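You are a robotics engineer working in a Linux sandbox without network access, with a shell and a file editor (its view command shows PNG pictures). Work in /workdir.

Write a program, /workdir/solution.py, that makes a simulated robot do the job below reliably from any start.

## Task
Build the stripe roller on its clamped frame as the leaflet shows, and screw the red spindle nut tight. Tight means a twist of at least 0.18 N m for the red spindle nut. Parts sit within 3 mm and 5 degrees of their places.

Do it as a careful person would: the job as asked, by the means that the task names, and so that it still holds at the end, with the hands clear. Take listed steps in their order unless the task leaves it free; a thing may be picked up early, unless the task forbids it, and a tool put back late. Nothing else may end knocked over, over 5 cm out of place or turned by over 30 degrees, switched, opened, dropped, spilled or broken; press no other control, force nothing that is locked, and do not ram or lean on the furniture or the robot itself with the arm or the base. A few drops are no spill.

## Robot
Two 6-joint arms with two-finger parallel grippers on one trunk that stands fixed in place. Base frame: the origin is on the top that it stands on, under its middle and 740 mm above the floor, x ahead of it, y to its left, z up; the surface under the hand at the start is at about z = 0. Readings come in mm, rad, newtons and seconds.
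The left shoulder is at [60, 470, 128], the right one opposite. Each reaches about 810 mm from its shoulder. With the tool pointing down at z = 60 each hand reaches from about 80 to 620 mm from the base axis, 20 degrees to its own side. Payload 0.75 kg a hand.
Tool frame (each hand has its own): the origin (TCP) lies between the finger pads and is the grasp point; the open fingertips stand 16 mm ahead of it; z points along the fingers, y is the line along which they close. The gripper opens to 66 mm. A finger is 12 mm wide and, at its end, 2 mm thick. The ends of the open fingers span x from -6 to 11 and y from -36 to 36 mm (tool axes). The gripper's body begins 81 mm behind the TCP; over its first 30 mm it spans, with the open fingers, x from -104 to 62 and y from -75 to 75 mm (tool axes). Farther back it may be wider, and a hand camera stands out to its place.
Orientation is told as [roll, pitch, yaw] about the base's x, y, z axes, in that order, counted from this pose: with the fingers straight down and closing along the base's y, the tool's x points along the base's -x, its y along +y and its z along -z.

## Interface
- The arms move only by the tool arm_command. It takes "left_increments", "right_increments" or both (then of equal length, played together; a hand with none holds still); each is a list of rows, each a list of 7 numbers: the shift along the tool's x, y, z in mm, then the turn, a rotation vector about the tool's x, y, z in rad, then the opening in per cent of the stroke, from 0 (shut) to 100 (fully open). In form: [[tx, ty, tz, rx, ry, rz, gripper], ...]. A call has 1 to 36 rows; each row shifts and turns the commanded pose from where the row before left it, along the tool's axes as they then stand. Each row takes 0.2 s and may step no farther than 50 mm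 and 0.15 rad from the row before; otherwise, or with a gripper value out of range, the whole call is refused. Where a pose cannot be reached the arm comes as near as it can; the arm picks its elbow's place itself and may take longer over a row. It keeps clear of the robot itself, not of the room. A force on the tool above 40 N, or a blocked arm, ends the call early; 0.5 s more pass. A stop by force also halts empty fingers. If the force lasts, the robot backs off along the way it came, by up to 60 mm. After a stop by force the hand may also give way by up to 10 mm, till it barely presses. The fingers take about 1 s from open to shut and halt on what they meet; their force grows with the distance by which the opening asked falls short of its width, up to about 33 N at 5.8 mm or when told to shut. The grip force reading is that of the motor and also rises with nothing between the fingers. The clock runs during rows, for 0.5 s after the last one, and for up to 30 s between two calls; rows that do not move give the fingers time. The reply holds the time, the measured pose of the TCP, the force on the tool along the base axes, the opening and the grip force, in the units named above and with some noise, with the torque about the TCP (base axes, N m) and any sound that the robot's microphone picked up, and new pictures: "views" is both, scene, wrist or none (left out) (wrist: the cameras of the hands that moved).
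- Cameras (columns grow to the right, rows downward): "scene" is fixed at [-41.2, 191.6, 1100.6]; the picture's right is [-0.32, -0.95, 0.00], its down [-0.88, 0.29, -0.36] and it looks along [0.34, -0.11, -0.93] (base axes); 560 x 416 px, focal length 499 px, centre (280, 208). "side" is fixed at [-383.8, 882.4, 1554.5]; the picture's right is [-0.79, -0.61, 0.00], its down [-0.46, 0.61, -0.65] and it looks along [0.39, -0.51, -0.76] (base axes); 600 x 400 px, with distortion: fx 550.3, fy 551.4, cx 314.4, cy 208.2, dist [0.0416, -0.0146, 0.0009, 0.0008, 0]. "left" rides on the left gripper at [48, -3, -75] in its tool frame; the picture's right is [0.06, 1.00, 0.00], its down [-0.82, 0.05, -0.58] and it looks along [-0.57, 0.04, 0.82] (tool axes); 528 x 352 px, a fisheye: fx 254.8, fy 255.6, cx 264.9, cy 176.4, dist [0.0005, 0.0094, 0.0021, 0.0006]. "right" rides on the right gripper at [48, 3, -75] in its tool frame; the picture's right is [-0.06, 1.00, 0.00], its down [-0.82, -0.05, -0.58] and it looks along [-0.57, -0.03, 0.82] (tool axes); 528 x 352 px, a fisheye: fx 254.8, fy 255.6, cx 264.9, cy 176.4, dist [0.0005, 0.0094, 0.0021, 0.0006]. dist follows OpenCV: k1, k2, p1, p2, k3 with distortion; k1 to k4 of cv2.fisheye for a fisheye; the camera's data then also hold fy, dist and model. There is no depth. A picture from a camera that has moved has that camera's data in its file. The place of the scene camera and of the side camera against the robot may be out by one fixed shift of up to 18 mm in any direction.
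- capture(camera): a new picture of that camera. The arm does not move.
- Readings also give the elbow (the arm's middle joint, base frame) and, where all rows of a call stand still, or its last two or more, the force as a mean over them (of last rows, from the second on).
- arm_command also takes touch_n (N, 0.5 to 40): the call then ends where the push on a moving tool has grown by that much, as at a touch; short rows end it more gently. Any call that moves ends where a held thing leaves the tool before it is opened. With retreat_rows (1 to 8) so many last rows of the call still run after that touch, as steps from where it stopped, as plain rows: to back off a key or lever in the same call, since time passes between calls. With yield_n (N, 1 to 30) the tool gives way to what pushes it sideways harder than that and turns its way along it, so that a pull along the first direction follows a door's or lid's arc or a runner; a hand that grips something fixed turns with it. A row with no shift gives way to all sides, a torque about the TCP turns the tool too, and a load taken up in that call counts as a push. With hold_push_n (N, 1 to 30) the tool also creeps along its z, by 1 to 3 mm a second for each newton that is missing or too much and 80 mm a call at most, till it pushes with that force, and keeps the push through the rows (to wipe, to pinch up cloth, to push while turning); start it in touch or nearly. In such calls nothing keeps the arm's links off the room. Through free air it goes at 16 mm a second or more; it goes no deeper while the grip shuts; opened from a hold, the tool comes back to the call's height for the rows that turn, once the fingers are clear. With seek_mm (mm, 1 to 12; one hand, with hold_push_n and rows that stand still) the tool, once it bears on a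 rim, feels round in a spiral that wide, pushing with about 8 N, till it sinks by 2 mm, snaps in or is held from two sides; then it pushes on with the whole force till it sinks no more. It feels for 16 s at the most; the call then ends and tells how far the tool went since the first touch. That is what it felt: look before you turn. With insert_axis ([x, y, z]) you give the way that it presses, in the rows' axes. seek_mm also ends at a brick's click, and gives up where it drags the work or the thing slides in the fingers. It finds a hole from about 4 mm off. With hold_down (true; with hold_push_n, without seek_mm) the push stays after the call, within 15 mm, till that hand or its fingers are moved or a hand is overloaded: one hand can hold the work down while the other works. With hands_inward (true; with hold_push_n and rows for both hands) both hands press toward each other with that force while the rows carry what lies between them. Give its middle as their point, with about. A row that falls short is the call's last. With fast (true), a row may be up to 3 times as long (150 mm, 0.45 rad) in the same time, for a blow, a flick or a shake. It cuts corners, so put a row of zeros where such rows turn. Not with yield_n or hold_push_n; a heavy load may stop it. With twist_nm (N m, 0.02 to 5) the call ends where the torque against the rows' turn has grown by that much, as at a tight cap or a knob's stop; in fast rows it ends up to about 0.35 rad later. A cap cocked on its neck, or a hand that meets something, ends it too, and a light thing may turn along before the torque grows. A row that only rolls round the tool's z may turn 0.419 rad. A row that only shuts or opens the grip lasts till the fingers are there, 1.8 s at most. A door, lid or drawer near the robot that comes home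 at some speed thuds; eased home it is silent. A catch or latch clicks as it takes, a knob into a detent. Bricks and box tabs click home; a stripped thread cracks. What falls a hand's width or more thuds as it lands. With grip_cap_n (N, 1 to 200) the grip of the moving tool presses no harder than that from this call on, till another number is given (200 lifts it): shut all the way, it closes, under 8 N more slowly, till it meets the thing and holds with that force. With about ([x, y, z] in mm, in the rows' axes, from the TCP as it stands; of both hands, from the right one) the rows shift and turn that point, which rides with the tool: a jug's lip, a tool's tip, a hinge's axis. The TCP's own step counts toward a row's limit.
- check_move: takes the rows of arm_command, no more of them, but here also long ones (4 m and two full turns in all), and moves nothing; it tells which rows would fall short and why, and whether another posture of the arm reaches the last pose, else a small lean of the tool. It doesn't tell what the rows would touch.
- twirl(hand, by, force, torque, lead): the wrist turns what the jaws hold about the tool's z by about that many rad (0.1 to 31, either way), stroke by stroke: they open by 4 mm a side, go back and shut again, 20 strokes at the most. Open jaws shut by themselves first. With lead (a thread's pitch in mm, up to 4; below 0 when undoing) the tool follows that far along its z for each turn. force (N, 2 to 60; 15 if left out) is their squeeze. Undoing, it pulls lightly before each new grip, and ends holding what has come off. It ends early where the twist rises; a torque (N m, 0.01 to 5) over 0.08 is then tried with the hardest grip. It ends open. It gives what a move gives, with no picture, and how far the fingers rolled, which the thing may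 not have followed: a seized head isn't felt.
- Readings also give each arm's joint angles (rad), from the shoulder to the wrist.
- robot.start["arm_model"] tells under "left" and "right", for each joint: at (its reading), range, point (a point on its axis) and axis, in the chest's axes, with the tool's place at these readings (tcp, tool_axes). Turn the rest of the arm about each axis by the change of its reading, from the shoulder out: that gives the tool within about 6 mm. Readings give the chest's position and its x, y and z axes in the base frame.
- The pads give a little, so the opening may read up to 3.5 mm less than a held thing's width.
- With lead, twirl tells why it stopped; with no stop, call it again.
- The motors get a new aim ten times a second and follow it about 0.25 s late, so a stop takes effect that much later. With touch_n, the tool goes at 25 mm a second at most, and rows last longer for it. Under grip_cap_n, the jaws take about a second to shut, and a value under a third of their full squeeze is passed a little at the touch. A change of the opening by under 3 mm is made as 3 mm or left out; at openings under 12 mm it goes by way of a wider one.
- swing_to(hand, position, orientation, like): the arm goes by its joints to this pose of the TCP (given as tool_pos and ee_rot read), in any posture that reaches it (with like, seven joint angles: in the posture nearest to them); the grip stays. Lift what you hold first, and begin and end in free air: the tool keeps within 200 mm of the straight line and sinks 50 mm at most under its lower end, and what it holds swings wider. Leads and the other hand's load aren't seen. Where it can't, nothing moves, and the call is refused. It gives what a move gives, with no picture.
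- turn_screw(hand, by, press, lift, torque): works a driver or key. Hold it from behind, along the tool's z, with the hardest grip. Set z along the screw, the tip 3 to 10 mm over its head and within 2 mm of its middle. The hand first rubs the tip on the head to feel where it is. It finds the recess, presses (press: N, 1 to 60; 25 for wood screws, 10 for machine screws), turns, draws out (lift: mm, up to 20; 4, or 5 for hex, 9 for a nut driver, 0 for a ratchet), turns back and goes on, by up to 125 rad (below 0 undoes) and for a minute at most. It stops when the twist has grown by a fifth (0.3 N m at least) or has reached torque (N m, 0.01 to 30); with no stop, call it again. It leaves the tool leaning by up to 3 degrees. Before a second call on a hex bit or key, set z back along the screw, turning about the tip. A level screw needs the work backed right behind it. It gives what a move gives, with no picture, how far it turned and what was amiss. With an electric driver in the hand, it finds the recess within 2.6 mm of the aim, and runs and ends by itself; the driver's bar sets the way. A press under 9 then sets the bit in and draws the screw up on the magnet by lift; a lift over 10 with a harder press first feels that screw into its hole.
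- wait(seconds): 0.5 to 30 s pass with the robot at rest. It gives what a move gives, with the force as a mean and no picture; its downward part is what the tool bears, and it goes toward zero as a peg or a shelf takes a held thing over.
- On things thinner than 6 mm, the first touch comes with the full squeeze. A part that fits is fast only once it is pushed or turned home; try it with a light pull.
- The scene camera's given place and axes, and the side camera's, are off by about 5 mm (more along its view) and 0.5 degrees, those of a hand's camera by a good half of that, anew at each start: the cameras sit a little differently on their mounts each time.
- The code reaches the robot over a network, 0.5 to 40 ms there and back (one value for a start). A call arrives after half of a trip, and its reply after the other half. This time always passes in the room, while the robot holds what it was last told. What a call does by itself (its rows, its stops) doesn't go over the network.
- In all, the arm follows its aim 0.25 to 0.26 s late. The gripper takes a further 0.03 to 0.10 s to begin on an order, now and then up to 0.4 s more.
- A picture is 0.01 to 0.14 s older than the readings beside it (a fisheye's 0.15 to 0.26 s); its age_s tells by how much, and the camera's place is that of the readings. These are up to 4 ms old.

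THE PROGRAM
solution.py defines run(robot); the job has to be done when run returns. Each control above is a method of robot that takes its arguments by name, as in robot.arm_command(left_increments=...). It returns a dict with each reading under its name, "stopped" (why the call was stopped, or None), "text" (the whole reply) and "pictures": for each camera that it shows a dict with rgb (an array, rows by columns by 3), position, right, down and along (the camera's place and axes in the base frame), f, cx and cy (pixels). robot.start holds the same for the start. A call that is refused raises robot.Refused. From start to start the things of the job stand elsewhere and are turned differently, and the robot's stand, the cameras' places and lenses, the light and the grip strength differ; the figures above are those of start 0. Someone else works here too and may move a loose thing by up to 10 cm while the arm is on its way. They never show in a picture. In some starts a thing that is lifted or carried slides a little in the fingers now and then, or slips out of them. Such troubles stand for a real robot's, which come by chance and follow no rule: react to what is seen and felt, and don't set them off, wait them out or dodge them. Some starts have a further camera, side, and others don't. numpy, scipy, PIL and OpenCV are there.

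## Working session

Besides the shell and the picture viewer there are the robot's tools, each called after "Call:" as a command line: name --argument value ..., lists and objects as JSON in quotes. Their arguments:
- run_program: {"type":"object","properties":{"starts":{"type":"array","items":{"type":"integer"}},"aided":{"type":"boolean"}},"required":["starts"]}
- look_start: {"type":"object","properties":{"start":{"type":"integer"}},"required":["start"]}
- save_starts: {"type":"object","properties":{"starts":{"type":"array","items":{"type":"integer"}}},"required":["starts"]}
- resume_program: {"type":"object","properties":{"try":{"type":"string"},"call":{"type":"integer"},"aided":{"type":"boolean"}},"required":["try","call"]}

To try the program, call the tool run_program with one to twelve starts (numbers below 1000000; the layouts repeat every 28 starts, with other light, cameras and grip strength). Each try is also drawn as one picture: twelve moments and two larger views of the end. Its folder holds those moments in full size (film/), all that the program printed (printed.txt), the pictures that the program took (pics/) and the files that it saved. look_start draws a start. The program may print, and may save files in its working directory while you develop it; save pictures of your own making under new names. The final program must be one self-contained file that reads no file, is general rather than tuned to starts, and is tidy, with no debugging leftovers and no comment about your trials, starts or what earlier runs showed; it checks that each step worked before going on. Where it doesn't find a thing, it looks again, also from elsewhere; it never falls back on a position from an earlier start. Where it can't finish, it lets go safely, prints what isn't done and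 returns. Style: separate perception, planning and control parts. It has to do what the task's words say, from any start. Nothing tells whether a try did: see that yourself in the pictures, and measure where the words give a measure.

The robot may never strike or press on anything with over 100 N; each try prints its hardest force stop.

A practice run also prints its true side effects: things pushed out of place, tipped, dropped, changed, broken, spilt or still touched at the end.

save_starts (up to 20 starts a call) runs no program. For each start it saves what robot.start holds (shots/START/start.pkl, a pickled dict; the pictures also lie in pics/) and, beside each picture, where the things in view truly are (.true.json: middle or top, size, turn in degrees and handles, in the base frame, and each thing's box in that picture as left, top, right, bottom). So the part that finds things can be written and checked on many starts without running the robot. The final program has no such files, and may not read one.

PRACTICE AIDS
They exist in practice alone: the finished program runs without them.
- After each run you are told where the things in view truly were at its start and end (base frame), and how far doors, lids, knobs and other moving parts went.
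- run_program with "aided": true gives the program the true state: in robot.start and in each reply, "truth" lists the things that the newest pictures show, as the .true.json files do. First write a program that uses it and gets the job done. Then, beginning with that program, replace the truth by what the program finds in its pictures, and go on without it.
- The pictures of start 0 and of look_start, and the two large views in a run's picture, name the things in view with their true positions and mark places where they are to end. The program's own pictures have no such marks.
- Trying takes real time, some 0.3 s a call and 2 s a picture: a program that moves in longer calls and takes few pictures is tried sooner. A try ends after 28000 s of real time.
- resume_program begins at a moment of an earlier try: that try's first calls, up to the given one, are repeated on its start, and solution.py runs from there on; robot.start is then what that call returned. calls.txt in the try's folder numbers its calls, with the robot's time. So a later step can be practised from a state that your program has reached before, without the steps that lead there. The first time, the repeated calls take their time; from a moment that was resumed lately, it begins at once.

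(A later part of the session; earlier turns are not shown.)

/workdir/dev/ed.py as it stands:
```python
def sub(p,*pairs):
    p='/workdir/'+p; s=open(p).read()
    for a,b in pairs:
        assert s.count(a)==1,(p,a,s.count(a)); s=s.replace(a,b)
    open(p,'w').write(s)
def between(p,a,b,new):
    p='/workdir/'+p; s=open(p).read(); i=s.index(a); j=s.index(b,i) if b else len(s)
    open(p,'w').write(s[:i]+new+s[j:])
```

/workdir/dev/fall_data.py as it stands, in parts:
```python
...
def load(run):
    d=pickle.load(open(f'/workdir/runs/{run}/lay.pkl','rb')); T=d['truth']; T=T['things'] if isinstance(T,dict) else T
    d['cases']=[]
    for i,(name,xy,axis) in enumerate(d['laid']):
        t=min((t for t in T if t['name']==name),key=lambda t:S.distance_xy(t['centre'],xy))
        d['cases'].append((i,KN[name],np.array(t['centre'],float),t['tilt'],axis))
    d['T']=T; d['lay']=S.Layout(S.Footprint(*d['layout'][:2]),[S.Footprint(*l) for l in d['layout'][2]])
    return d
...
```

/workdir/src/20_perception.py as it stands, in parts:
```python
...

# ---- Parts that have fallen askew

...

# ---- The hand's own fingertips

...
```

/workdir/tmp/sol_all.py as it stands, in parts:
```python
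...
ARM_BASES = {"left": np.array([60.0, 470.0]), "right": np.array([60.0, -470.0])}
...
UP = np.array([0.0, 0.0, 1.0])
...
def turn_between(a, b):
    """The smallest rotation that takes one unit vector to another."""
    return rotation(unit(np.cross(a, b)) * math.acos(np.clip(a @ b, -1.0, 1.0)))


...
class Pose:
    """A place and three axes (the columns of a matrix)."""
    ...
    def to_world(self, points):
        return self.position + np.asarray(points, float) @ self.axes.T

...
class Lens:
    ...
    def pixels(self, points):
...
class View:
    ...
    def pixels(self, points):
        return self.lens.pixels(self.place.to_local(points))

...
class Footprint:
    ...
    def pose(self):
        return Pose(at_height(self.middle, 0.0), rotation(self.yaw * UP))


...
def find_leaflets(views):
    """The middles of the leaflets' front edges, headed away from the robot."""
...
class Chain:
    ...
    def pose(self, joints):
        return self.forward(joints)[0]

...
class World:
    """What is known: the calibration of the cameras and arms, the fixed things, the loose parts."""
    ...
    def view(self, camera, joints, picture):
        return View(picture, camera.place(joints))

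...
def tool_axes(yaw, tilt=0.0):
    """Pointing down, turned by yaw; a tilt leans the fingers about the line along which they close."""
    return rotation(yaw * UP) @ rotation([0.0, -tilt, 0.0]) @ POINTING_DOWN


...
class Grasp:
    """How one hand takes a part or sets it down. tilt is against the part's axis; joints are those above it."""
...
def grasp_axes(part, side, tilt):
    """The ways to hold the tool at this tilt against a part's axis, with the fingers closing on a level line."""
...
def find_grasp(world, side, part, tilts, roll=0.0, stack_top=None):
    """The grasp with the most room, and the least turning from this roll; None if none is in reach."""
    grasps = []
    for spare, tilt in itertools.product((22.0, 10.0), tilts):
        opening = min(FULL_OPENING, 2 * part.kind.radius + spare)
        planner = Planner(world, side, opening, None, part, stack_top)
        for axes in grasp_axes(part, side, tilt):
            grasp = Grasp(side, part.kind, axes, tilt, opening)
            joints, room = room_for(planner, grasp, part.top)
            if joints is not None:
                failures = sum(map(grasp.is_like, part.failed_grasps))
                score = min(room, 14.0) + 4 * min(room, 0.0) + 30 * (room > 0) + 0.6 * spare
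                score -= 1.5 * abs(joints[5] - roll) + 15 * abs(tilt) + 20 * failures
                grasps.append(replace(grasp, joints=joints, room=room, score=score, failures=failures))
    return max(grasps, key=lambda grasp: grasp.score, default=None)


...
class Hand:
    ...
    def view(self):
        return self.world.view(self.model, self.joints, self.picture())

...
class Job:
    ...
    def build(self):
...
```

```bash
cd /workdir; cp -r src tmp/src_askew; python3 - <<'E'
import sys; sys.path.insert(0,'dev')
from ed import *
s=open('src/20_perception.py').read()
a=s.index('# ---- Parts that have fallen askew'); b=s.index("# ---- The hand's own fingertips")
open('src/20_perception.py','w').write(s[:a]+s[b:])
E
diff -r tmp/src_022 src; cat dev/build.py dev/wrap.py
```

```text
diff -r tmp/src_022/00_head.py src/00_head.py
19c19,22
<     """A sort of part: an upright cylinder with a bore. hue is its tint against the table."""
---
>     """A sort of part: a cylinder with a bore. hue is its tint against the table.
> 
>     hub is the radius of a grey middle; boss is the length, at the underside, that is only half as wide.
>     """
24a28
>     boss: float = 0.0
33c37
< NUT = Kind("red spindle nut", 15.2, 16.0, 4.2, hue=0.0)
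---
> NUT = Kind("red spindle nut", 16.0, 16.0, 4.25, boss=5.0, hue=0.0)
diff -r tmp/src_022/20_perception.py src/20_perception.py
149c149
<     upper, lower = (spokes * kind.radius - depth * UP for depth in (CHAMFER, kind.height - CHAMFER))
---
>     upper, lower = (spokes * kind.radius - depth * UP for depth in (CHAMFER, kind.height - kind.boss - CHAMFER))
151c151,152
<     circles = [np.where(lowered, lower, upper), spokes * kind.bore - CHAMFER * UP]
---
>     bore_chamfer = 0.0 if kind is NUT else CHAMFER
>     circles = [np.where(lowered, lower, upper), spokes * kind.bore - bore_chamfer * UP]
156c157
<     chamfers[1, RIM_POINTS:2 * RIM_POINTS] = CHAMFER * (UP + spokes * (kind is not NUT))
---
>     chamfers[1, RIM_POINTS:2 * RIM_POINTS] = bore_chamfer * (UP + spokes)
diff -r tmp/src_022/30_model.py src/30_model.py
121c121,124
<     """A part on the table: the middle of its top face, and when and how well it was last seen."""
---
>     """A loose part: the middle of its top face, and when and how well it was last seen.
> 
>     One that has fallen askew has an axis; top is then where that face would be, were it upright about its middle.
>     """
125a129
>     axis: np.ndarray = None
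126a131,139
> 
>     def face(self):
>         """The pose of its top face."""
>         axis = UP if self.axis is None else self.axis
>         return Pose(self.top + 0.5 * self.kind.height * (axis - UP), turn_between(UP, axis))
> 
>     def highest(self):
>         face = self.face()
>         return face.position[2] + self.kind.radius * np.linalg.norm(face.axes[:2, 2])
diff -r tmp/src_022/40_planning.py src/40_planning.py
114c114
<             (column(part.top, part.kind.radius, part.top[2]), 2.0) for part in world.parts if part is not target]
---
>             (column(part.top, part.kind.radius, part.highest()), 2.0) for part in world.parts if part is not target]
211c211
<     """How one hand takes a part that stands on the table, or sets it down; joints are those above it."""
---
>     """How one hand takes a part or sets it down. tilt is against the part's axis; joints are those above it."""
222,223c222,223
<     def pose(self, xy, rise=0.0):
<         """The tool's pose for a part at this place, or so much above it."""
---
>     def pose(self, top, rise=0.0):
>         """The tool's pose for a part with its top here, or so much above it."""
226c226
<         return Pose(at_height(xy[:2] - middle[:2], height + rise), self.axes)
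---
>         return Pose(at_height(top - middle, top[2] - self.kind.height + height + rise), self.axes)
235,236c235,236
< def room_for(planner, grasp, xy):
<     """The posture above a part at this place and the room on the way down to it; None if out of reach."""
---
> def room_for(planner, grasp, top):
>     """The posture above a part with its top here and the room on the way down to it; None if out of reach."""
238,239c238,239
<     low = reach(grasp.pose(xy), grasp.joints)
<     high = None if low is None else reach(grasp.pose(xy, HOVER), low)
---
>     low = reach(grasp.pose(top), grasp.joints)
>     high = None if low is None else reach(grasp.pose(top, HOVER), low)
242c242
<     over_table = (grasp.pose(xy).to_world(BODY_BALLS[:, :3])[:, 2] - BODY_BALLS[:, 3]).min() - 12.0
---
>     over_table = (grasp.pose(top).to_world(BODY_BALLS[:, :3])[:, 2] - BODY_BALLS[:, 3]).min() - 12.0
246c246,257
< def find_grasp(world, side, kind, xy, tilts, target=None, roll=0.0, stack_top=None):
---
> def grasp_axes(part, side, tilt):
>     """The ways to hold the tool at this tilt against a part's axis, with the fingers closing on a level line."""
>     face = part.face().axes
>     if face[2, 2] > math.cos(0.12):
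>         outward = part.top[:2] - ARM_BASES[side]
>         bearing = math.atan2(outward[1], outward[0])
>         return [tool_axes(bearing - turn, tilt) for turn in np.radians(np.arange(-160, 161, 10))]
>     lean = math.atan2(face[1, 2], face[0, 2])
>     return [face @ tool_axes(yaw, tilt) for yaw in (lean, lean + np.pi)]
> 
> 
> def find_grasp(world, side, part, tilts, roll=0.0, stack_top=None):
248,249d258
<     outward = xy[:2] - ARM_BASES[side]
<     bearing = math.atan2(outward[1], outward[0])
251,256c260,265
<     for spare in (22.0, 10.0):
<         opening = min(FULL_OPENING, 2 * kind.radius + spare)
<         planner = Planner(world, side, opening, None, target, stack_top)
<         for tilt, turn in itertools.product(tilts, np.radians(np.arange(-160, 161, 10))):
<             grasp = Grasp(side, kind, tool_axes(bearing - turn, tilt), tilt, opening)
<             joints, room = room_for(planner, grasp, xy)
---
>     for spare, tilt in itertools.product((22.0, 10.0), tilts):
>         opening = min(FULL_OPENING, 2 * part.kind.radius + spare)
>         planner = Planner(world, side, opening, None, part, stack_top)
>         for axes in grasp_axes(part, side, tilt):
>             grasp = Grasp(side, part.kind, axes, tilt, opening)
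>             joints, room = room_for(planner, grasp, part.top)
258c267
<                 failures = sum(map(grasp.is_like, target.failed_grasps if target else ()))
---
>                 failures = sum(map(grasp.is_like, part.failed_grasps))
270c279
< def choose_grasp(world, part, roll=0.0, stack_top=None):
---
> def choose_grasp(world, part, stack_top=None):
275c284
<             grasp = find_grasp(world, side, part.kind, part.top, tilts, part, roll, stack_top)
---
>             grasp = find_grasp(world, side, part, tilts, stack_top=stack_top)
284c293
<     """A bare place where this hand can set its part down and the right hand can take it upright."""
---
>     """The part at a bare place where the right hand can take it upright, and the grasp to set it down there."""
294c303,304
<         upright = find_grasp(world, "right", grasp.kind, spots[index], UPRIGHT, stack_top=SPINDLE_SHOULDER)
---
>         part = Part(grasp.kind, at_height(spots[index], grasp.kind.height), quality=1.0)
>         upright = find_grasp(world, "right", part, UPRIGHT, stack_top=SPINDLE_SHOULDER)
296c306
<             setting = find_grasp(world, grasp.side, grasp.kind, spots[index], (grasp.tilt,), roll=grasp.joints[5])
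---
>             setting = find_grasp(world, grasp.side, part, (grasp.tilt,), roll=grasp.joints[5])
298c308
<                 best, best_room = (spots[index], setting), min(upright.room, setting.room)
---
>                 best, best_room = (part, setting), min(upright.room, setting.room)
diff -r tmp/src_022/60_job.py src/60_job.py
191c191
<         xy, setting = found
---
>         part, setting = found
194c194
<         if room_for(Planner(world, hand.side, setting.opening, kind), setting, xy)[1] < 0.0:
---
>         if room_for(Planner(world, hand.side, setting.opening, kind), setting, part.top)[1] < 0.0:
196c196
<         goal = hand.holding(at_height(xy, -1.0), setting.axes)
---
>         goal = hand.holding(at_height(part.top, -1.0), setting.axes)
201c201
<         world.parts.append(Part(kind, at_height(xy, kind.height), quality=1.0))
---
>         world.parts.append(part)
299c299
<         if hand.descend(grasp.pose(top, height - kind.height), (10.0, 0.0)):
---
>         if hand.descend(grasp.pose(top), (10.0, 0.0)):
import glob,sys
def source(): return ''.join(open(f).read() for f in sorted(glob.glob('/workdir/src/*.py')))
def load():
    import types; m=types.ModuleType('sol'); sys.modules['sol']=m; open('/workdir/tmp/sol_all.py','w').write(source()); exec(compile(source(),'/workdir/tmp/sol_all.py','exec'),m.__dict__); return m
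if __name__=='__main__':
    extra=''.join(open(f).read() for f in sys.argv[1:])
    open('/workdir/solution.py','w').write(source().rstrip('\n')+'\n'+extra); compile(open('/workdir/solution.py').read(),'s','exec')

# ======== development wrapper
import sys as _sys, pickle as _pk, signal as _sg, time as _tm, traceback as _tb, os as _os
np.set_printoptions(precision=2, suppress=True, linewidth=200)
_plain_run = run
REPLAY = None
class _Log:
    def __init__(s, robot):
        s.r = robot; s.Refused = robot.Refused; s.start = robot.start; s.old = []
        if REPLAY:
            old = _pk.load(open(REPLAY[0], 'rb')); s.start = old[0][2]; s.old = old[1:REPLAY[1] + 1]
        s.log = [('start', {}, s.start)]
    def __getattr__(s, name):
        def call(**kw):
            if s.old:
                n, k, r = s.old.pop(0)
                if n != name: print('REPLAY MISMATCH', len(s.log), n, name)
            else:
                r = getattr(s.r, name)(**kw)
            s.log.append((name, kw, r))
            side = kw.get('hand') or ('left' if 'left_increments' in kw else 'right')
            if 't' in r and name != 'capture':
                opts = {k: v for k, v in kw.items() if 'increments' not in k}
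                odd = {k: v for k, v in r.items() if not k.startswith(('left_', 'right_', 'chest', 'stopped', 'stops so', 'hardest')) and 'joints allow' not in k and k not in ('t', 'text', 'pictures', 'stopped', 'truth')}
                print(f" #{len(s.log)-1} t{r['t']:.0f} {side[0]} n{len(kw.get(side+'_increments', []))} {r[side+'_tool_pos']} op{r[side+'_opening']} g{r[side+'_finger_force']} F{r[side+'_ft_force']} Tz{r[side+'_wrist_torque'][2]}", opts or '', r['stopped'] or '', odd or '')
            else:
                print(f" #{len(s.log)-1} pic {kw.get('camera')}")
            return r
        return call
def _trace(cls, name, show):
    f = getattr(cls, name) if cls else globals()[name]
    def g(*a, **k):
        r = f(*a, **k)
        try:
            t = show(r, *a, **k)
            if t: print('   ', name, t)
        except Exception as e: print('trace error', name, repr(e))
        return r
    if cls: setattr(cls, name, g)
    else: globals()[name] = g
def _short(k): return k.name.split()[1 if k not in (ORANGE, NUT) else 0]
_trace(Hand, 'slide', lambda r, h, *a, **k: f"miss {h.miss()[:3]} {np.degrees(h.miss()[3:])} trim {h.trim[:3]} z {h.pose().position[2]:.1f}")
_trace(World, 'note_roughly', lambda r, *a: f"{r} pairs")
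_trace(Job, 'survey', lambda r, j: f"{j.world.layout}\n" + ' '.join(f"{_short(p.kind)}{p.top[:2].round(1)}q{p.quality:.2f}" for p in j.world.parts) + ''.join(f"\n {s} {m.errors[:3]} {np.degrees(m.errors[3:])}" for s, m in j.world.arms.items()))
_trace(World, 'note_spindle', lambda r, w, j, xy: f"{xy}")
_trace(Job, 'choose', lambda r, j, kind: f"== {kind.name} {r[0].top} {r[1].side} tilt {r[1].tilt} room {r[1].room:.1f} open {r[1].opening}")
_trace(None, 'find_held', lambda r, v, kind, e: f"expected {e.position} {np.degrees(e.axes[:2, 2])} " + (f"got {r[0].position} {np.degrees(r[0].axes[:2, 2])} q{r[1]:.2f}" if r[0] else 'NONE'))
_trace(Job, 'enter', lambda r, j, k: f"underside {j.right.underside() - j.world.spindle()}")
_trace(Job, 'height_on_spindle', lambda r, j, k, e: f"seated {k.name} {r if r is None else round(r - e, 1)}")
_trace(Job, 'wind_nut', lambda r, j, i: f"wound {r:.2f} idle {i:.2f}")
_trace(Job, 'run_nut_down', lambda r, j: f"wound in {r} strokes")
VIEWS, HELD, _LOG = {}, [], []
def _keep_view(v, w, c, j, p):
    L = _LOG[0].log; n = max(i for i in range(len(L)) if any(q is p for q in L[i][2].get('pictures', {}).values())); f = _sys._getframe(2)
    VIEWS[n] = dict(pos=v.place.position, axes=v.place.axes, parts=[(q.kind.name, q.top.copy()) for q in w.parts], stack=len(w.stack), spindle=w.spindle() if w.spindle_seen else None, layout=(w.layout.frame and (w.layout.frame.middle, w.layout.frame.yaw), [(l.middle, l.yaw) for l in w.layout.leaflets]), caller=f.f_code.co_name + '<' + f.f_back.f_code.co_name)
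_trace(World, 'view', _keep_view)
_trace(None, 'find_held', lambda r, v, kind, e: HELD.append((kind.name, list(_LOG[0].log[-1][2]['pictures'].values())[0], v.place.position, v.place.axes, e.position.copy(), e.axes.copy())))
def _alarm(*a): raise TimeoutError('watchdog')
def run(robot):
    import sys, io
    _sg.signal(_sg.SIGALRM, _alarm); _sg.alarm(WATCHDOG)
    log = _Log(robot); _LOG[:] = [log]; t0 = _tm.time(); out = sys.stdout; sys.stdout = open('trace.txt', 'w', buffering=1)
    try:
        _plain_run(log)
    except Exception:
        print('CRASH', _tb.format_exc()[-700:].replace('\n', ' | '))
    finally:
        _sg.alarm(0); _pk.dump(log.log, open('log.pkl', 'wb')); _pk.dump(VIEWS, open('views.pkl', 'wb')); _pk.dump(HELD, open('held.pkl', 'wb')); sys.stdout.close(); sys.stdout = out
        for line in open('trace.txt'):
            if not line.startswith((' ', 'stroke')) and 'q0.' not in line or 'leant' in line or 'wound' in line: print(line.rstrip()[-260:] if not line.startswith('CRASH') else line)
        print('real', round(_tm.time() - t0), 'cpu', round(_tm.process_time()))
WATCHDOG = 6000
```

```bash
cd /workdir; python3 - <<'E'
import sys; sys.path.insert(0,'dev')
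from ed import *
sub('src/30_model.py',
('''    """A loose part: the middle of its top face, and when and how well it was last seen.

    One that has fallen askew has an axis; top is then where that face would be, were it upright about its middle.
    """
''','''    """A part on the table: the middle of its top face, and when and how well it was last seen."""
'''),
('''    axis: np.ndarray = None
''',''),
('''

    def face(self):
        """The pose of its top face."""
        axis = UP if self.axis is None else self.axis
        return Pose(self.top + 0.5 * self.kind.height * (axis - UP), turn_between(UP, axis))

    def highest(self):
        face = self.face()
        return face.position[2] + self.kind.radius * np.linalg.norm(face.axes[:2, 2])
''','\n'))
s=open('src/40_planning.py').read()
a=s.index('def grasp_axes'); b=s.index('def find_grasp')
open('src/40_planning.py','w').write(s[:a]+s[b:])
sub('src/40_planning.py',
('part.highest()','part.top[2]'),
('''"""How one hand takes a part or sets it down. tilt is against the part's axis; joints are those above it."""''','''"""How one hand takes an upright part or sets it down; joints are those above it."""'''),
('''    grasps = []
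    for spare, tilt in itertools.product((22.0, 10.0), tilts):
''','''    outward = part.top[:2] - ARM_BASES[side]
    bearing = math.atan2(outward[1], outward[0])
    grasps = []
    for spare in (22.0, 10.0):
'''),
('''        for axes in grasp_axes(part, side, tilt):
            grasp = Grasp(side, part.kind, axes, tilt, opening)
''','''        for tilt, turn in itertools.product(tilts, np.radians(np.arange(-160, 161, 10))):
            grasp = Grasp(side, part.kind, tool_axes(bearing - turn, tilt), tilt, opening)
'''))
sub('src/20_perception.py',('''else None



# ---- Parts in the hand''','''else None


# ---- Parts in the hand'''))
E
diff -r tmp/src_022 src | grep -c .; python3 dev/build.py dev/wrap.py; timeout 500 python3 dev/dry2.py 3 1 0.02 2>&1 | tail -15; cat dev/t_leaf.py | head -30; python3 -m pyflakes tmp/sol_all.py 2>&1 | head
```

```text
131
orange[279.  27.]q1.00 yellow[323. -48.]q1.00 black[ 130. -351.]q1.00 blue[ 199. -116.]q1.00 white[ 403. -276.]q1.00 blue[ 210. -344.]q1.00 black[122. -28.]q1.00 yellow[460.  20.]q1.00 orange[ 328. -441.]q1.00 red[ 229. -428.]q1.00
Trying again: the wide yellow ring slipped out of the fingers
Trying again: the wide yellow ring slipped out of the fingers
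    wind_nut wound 0.42 idle 0.08
    run_nut_down wound in 2 strokes
real 36 cpu 36
t 435.59999999999934
import sys; sys.path.insert(0,'/workdir/dev'); from t_plan import *
import cv2; from mont import mont
ims=[]
for n in map(int,sys.argv[1:]):
    st=pickle.load(open(f'/workdir/shots/{n}/start.pkl','rb')); w=S.World(st)
    v=w.view(w.scene,None,st['pictures']['scene']); im=st['pictures']['scene']['rgb'].copy()
    for l in S.find_leaflets([v]):
        P=np.array([[0,-210,0],[0,210,0],[96.5,210,265],[96.5,-210,265.]])
        cv2.polylines(im,[v.pixels(l.pose().to_world(P)).round().astype(np.int32)],True,(255,0,255),1)
    cv2.putText(im,str(n),(5,20),0,.7,(0,255,0),2); ims.append(im[:270])
mont(ims,'/workdir/tmp/m.png',4,0.75)
python3.13: No module named pyflakes
```

```bash
cd /workdir; python3 - <<'E'
import json,glob,collections
c=collections.Counter()
for s in range(88):
    names=set()
    best=None
    for f in glob.glob(f'shots/{s}/**/*.true.json',recursive=True):
        d=json.load(open(f)); T=d['things'] if isinstance(d,dict) else d
        if best is None or len(T)>len(best): best=T
    c[tuple(sorted(collections.Counter(t['name'] for t in best).items()))]+=1
for k,v in c.items(): print(v,k)
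print(json.dumps(best[0])[:600])
E
```

```text
54 (('blank stencil', 1), ('blue clamp bar', 1), ('letter stencil', 3), ('long white spacer', 1), ('narrow blue ring', 2), ('orange end disc', 2), ('red spindle nut', 1), ('short black spacer', 2), ('stencil frame', 1), ('wide yellow ring', 2))
9 (('blank stencil', 1), ('blue clamp bar', 1), ('letter stencil', 2), ('long white spacer', 1), ('narrow blue ring', 2), ('orange end disc', 2), ('red spindle nut', 1), ('short black spacer', 2), ('stencil frame', 1), ('stripe roller leaflet', 1), ('wide yellow ring', 2))
5 (('blank stencil', 1), ('blue clamp bar', 1), ('letter stencil', 2), ('long white spacer', 1), ('narrow blue ring', 2), ('orange end disc', 2), ('red spindle nut', 1), ('short black spacer', 2), ('stencil frame', 1), ('stencil leaflet', 1), ('wide yellow ring', 2))
18 (('blank stencil', 1), ('letter stencil', 3), ('long white spacer', 1), ('narrow blue ring', 2), ('orange end disc', 2), ('red spindle nut', 1), ('short black spacer', 2), ('stencil frame', 1), ('stencil leaflet', 1), ('wide yellow ring', 2))
2 (('green thumb nut', 1), ('letter stencil', 2), ('long white spacer', 1), ('narrow blue ring', 2), ('orange end disc', 2), ('red spindle nut', 1), ('short black spacer', 2), ('steel washer', 1), ('stripe roller leaflet', 1), ('washer rest', 1), ('wide yellow ring', 2))
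{"name": "orange end disc", "centre": [280.0, 27.0, 5.0], "size": [40.0, 40.0, 10.0], "yaw": -88.0, "tilt": 0, "foot_top_z": [0.0, 10.0], "box": [272, 267, 289, 282]}
```

```bash
cd /workdir; cat > dev/t_leaf2.py <<'E'
import sys,pickle,json,glob; sys.path.insert(0,'/workdir/dev'); import numpy as np, cv2, build; S=build.load()
ims=[]
for n in range(28):
    st=pickle.load(open(f'/workdir/shots/{n}/start.pkl','rb')); w=S.World(st)
    v=w.view(w.scene,None,st['pictures']['scene']); im=st['pictures']['scene']['rgb']
    L=S.find_leaflets([v])
    if not L: continue
    l=min(L,key=lambda l:l.middle[1])
    u,t=np.meshgrid(np.linspace(215,-215,300),np.linspace(0.95,0,190))
    P=np.stack([t*0.5*S.LEAFLET_DEPTH,u,t*S.LEAFLET_HEIGHT],-1)
    c=cv2.remap(im,v.pixels(l.pose().to_world(P)).astype(np.float32),None,cv2.INTER_CUBIC)
    c=np.ascontiguousarray(c[:,:,::-1]); cv2.putText(c,str(n),(5,15),0,.5,(0,160,0),2); ims.append(c)
ims+=[0*ims[0]]*(-len(ims)%5)
cv2.imwrite('/workdir/tmp/m.png',np.vstack([np.hstack(ims[i:i+5]) for i in range(0,len(ims),5)]))
E
python3 dev/t_leaf2.py
```

```text
(no output)
```

View /workdir/tmp/m.png

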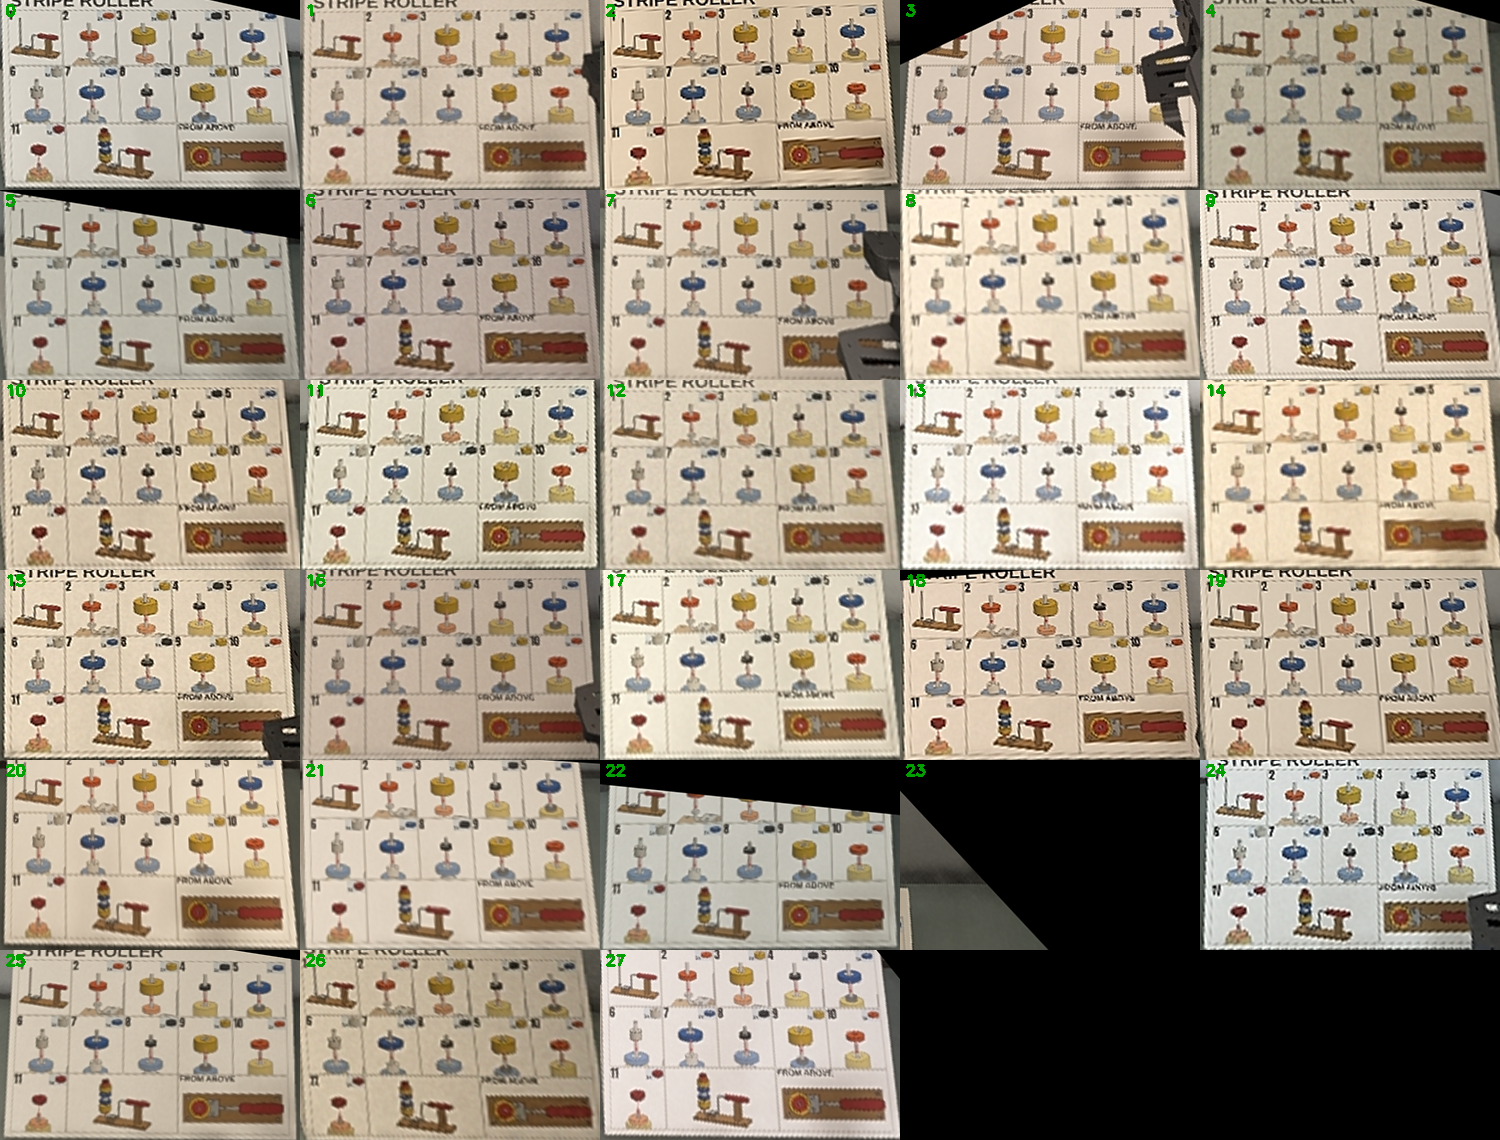

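```bash
cd /workdir; python3 - <<'E'
import sys,pickle,json,glob; sys.path.insert(0,'/workdir/dev'); import numpy as np, cv2, build; S=build.load()
ims=[]
for n in range(88):
    st=pickle.load(open(f'/workdir/shots/{n}/start.pkl','rb')); w=S.World(st)
    v=w.view(w.scene,None,st['pictures']['scene']); im=st['pictures']['scene']['rgb'].copy()
    L=S.find_leaflets([v])
    if n%28==23 or not L or min(l.middle[1] for l in L)<-450:
        print(n,[(l.middle.round(),round(l.yaw,2)) for l in L])
        for l in L:
            P=np.array([[0,-210,0],[0,210,0],[96.5,210,265],[96.5,-210,265.]])
            cv2.polylines(im,[v.pixels(l.pose().to_world(P)).round().astype(np.int32)],True,(255,0,255),1)
        cv2.putText(im,str(n),(5,20),0,.7,(0,255,0),2); ims.append(im[:,:,::-1])
cv2.imwrite('tmp/m.png',np.hstack(ims[:3]))
E
grep -h "Layout(" runs/*_start23/trace.txt runs/*_start107/trace.txt | cut -c1-400
```

```text
23 [(array([ 436., -106.]), np.float64(0.0)), (array([ 616., -570.]), np.float64(0.0))]
44 [(array([ 472., -140.]), np.float64(0.0)), (array([ 616., -625.]), np.float64(0.0))]
45 [(array([492., -76.]), np.float64(0.1)), (array([ 459., -638.]), np.float64(-0.42))]
51 [(array([460., 462.]), np.float64(0.0)), (array([ 432., -103.]), np.float64(0.0))]
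79 [(array([440., -98.]), np.float64(0.0)), (array([476., 469.]), np.float64(0.0))]
    survey Layout(frame=Footprint(middle=array([ 274.98, -255.17]), yaw=np.float64(1.5757180064978604)), leaflets=[Footprint(middle=array([ 436., -105.]), yaw=np.float64(0.0)), Footprint(middle=array([464. , 459.5]), yaw=np.float64(0.0))])
    survey Layout(frame=Footprint(middle=array([ 273.1 , -254.55]), yaw=np.float64(1.5712335943611704)), leaflets=[Footprint(middle=array([460., 457.]), yaw=np.float64(0.0)), Footprint(middle=array([ 432. , -103.5]), yaw=np.float64(0.0))], wall=np.float64(634.0))
```

View /workdir/tmp/m.png

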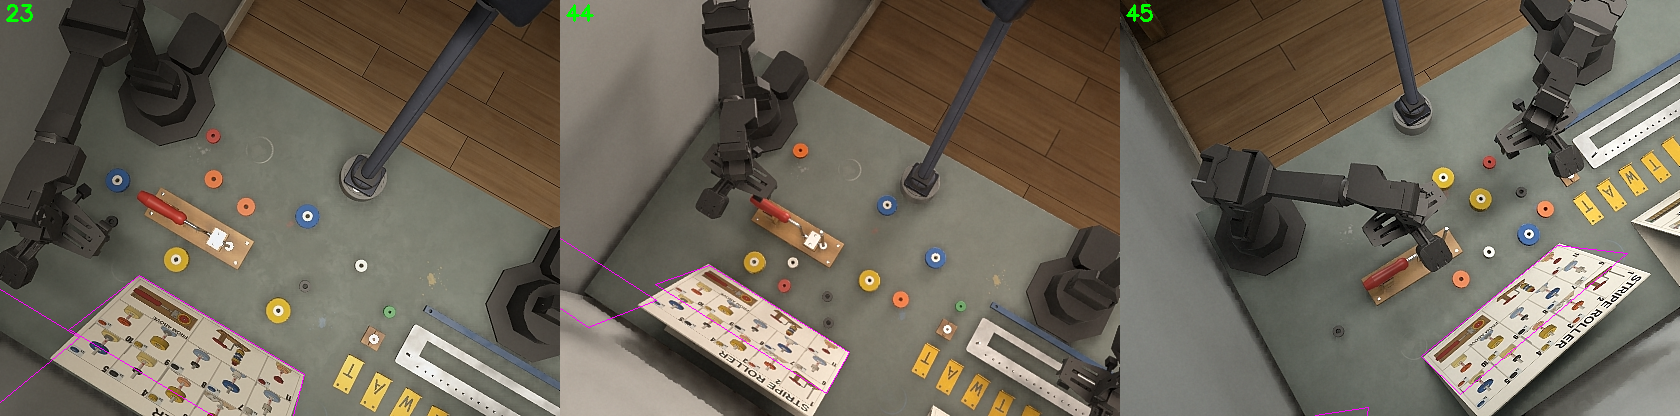

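```bash
cd /workdir; python3 dev/build.py; cat > dev/unused.py <<'E'
import ast,collections,re
src=open('/workdir/solution.py').read(); tree=ast.parse(src)
loads=collections.Counter(); stores=collections.defaultdict(list)
for n in ast.walk(tree):
    if isinstance(n,ast.Name): (loads.update([n.id]) if isinstance(n.ctx,ast.Load) else stores[n.id].append(n.lineno))
    elif isinstance(n,ast.Attribute): (loads.update([n.attr]) if isinstance(n.ctx,ast.Load) else stores[n.attr].append(n.lineno))
    elif isinstance(n,(ast.FunctionDef,ast.ClassDef)): stores[n.name].append(n.lineno)
    elif isinstance(n,ast.alias): stores[n.asname or n.name].append(0)
print('never read:',{k:v for k,v in stores.items() if not loads[k] and not k.startswith('_')})
for f in ast.walk(tree):
    if isinstance(f,ast.FunctionDef):
        used={n.id for n in ast.walk(f) if isinstance(n,ast.Name) and isinstance(n.ctx,ast.Load)}
        put={n.id for n in ast.walk(f) if isinstance(n,ast.Name) and isinstance(n.ctx,ast.Store)}|{a.arg for a in f.args.args}
        bad={x for x in put-used if not x.startswith('_') and x!='self'}
        if bad: print(f.name,bad)
        if f.end_lineno-f.lineno>32: print('long',f.name,f.end_lineno-f.lineno)
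print('longest line',max(map(len,src.splitlines())),'over 120:',[i+1 for i,l in enumerate(src.splitlines()) if len(l)>120],'lines',len(src.splitlines()))
E
python3 dev/unused.py; grep -n "contrast\|note_roughly\|find_held\|\.looks\b\|on_carrier\|\.support" solution.py
```

```text
never read: {'run': [1914], 'contrast': [530]}
longest line 122 over 120: [911, 1455] lines 1920
357:    rim, bore = fit.support[:2 * RIM_POINTS].reshape(2, -1).mean(1).clip(0, 1)
435:    fits = sorted((fit_board(view, board) for view in views), key=lambda fit: -fit.support.mean())
530:    contrast: float
621:        if fit.support.reshape(3, -1).mean(1).min() > 0.6:
659:def find_held(view, kind, expected):
776:    def on_carrier(self):
780:        return self.carrier(joints)[0].carrying(self.on_carrier())
784:        place, ways = carrier.carrying(self.on_carrier()), carrier.axes.T
892:        self.looks = 0
932:    def note_roughly(self, camera, joints, picture):
943:        self.looks += 1
956:            same[0].seen, same[0].quality = self.looks, max(same[0].quality, seen.quality)
959:        for part in [part for part in self.parts if part.seen < self.looks]:
1324:        self.support = reply[f"{self.side}_ft_force"][2]
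1411:        self.held = find_held(View(picture, self.model.on_carrier()), self.load, self.held)[0] or self.held
1487:            if self.is_at(goal, within) or self.support > BEARING_FORCE:
1600:                world.note_roughly(arm, joints, picture)
```

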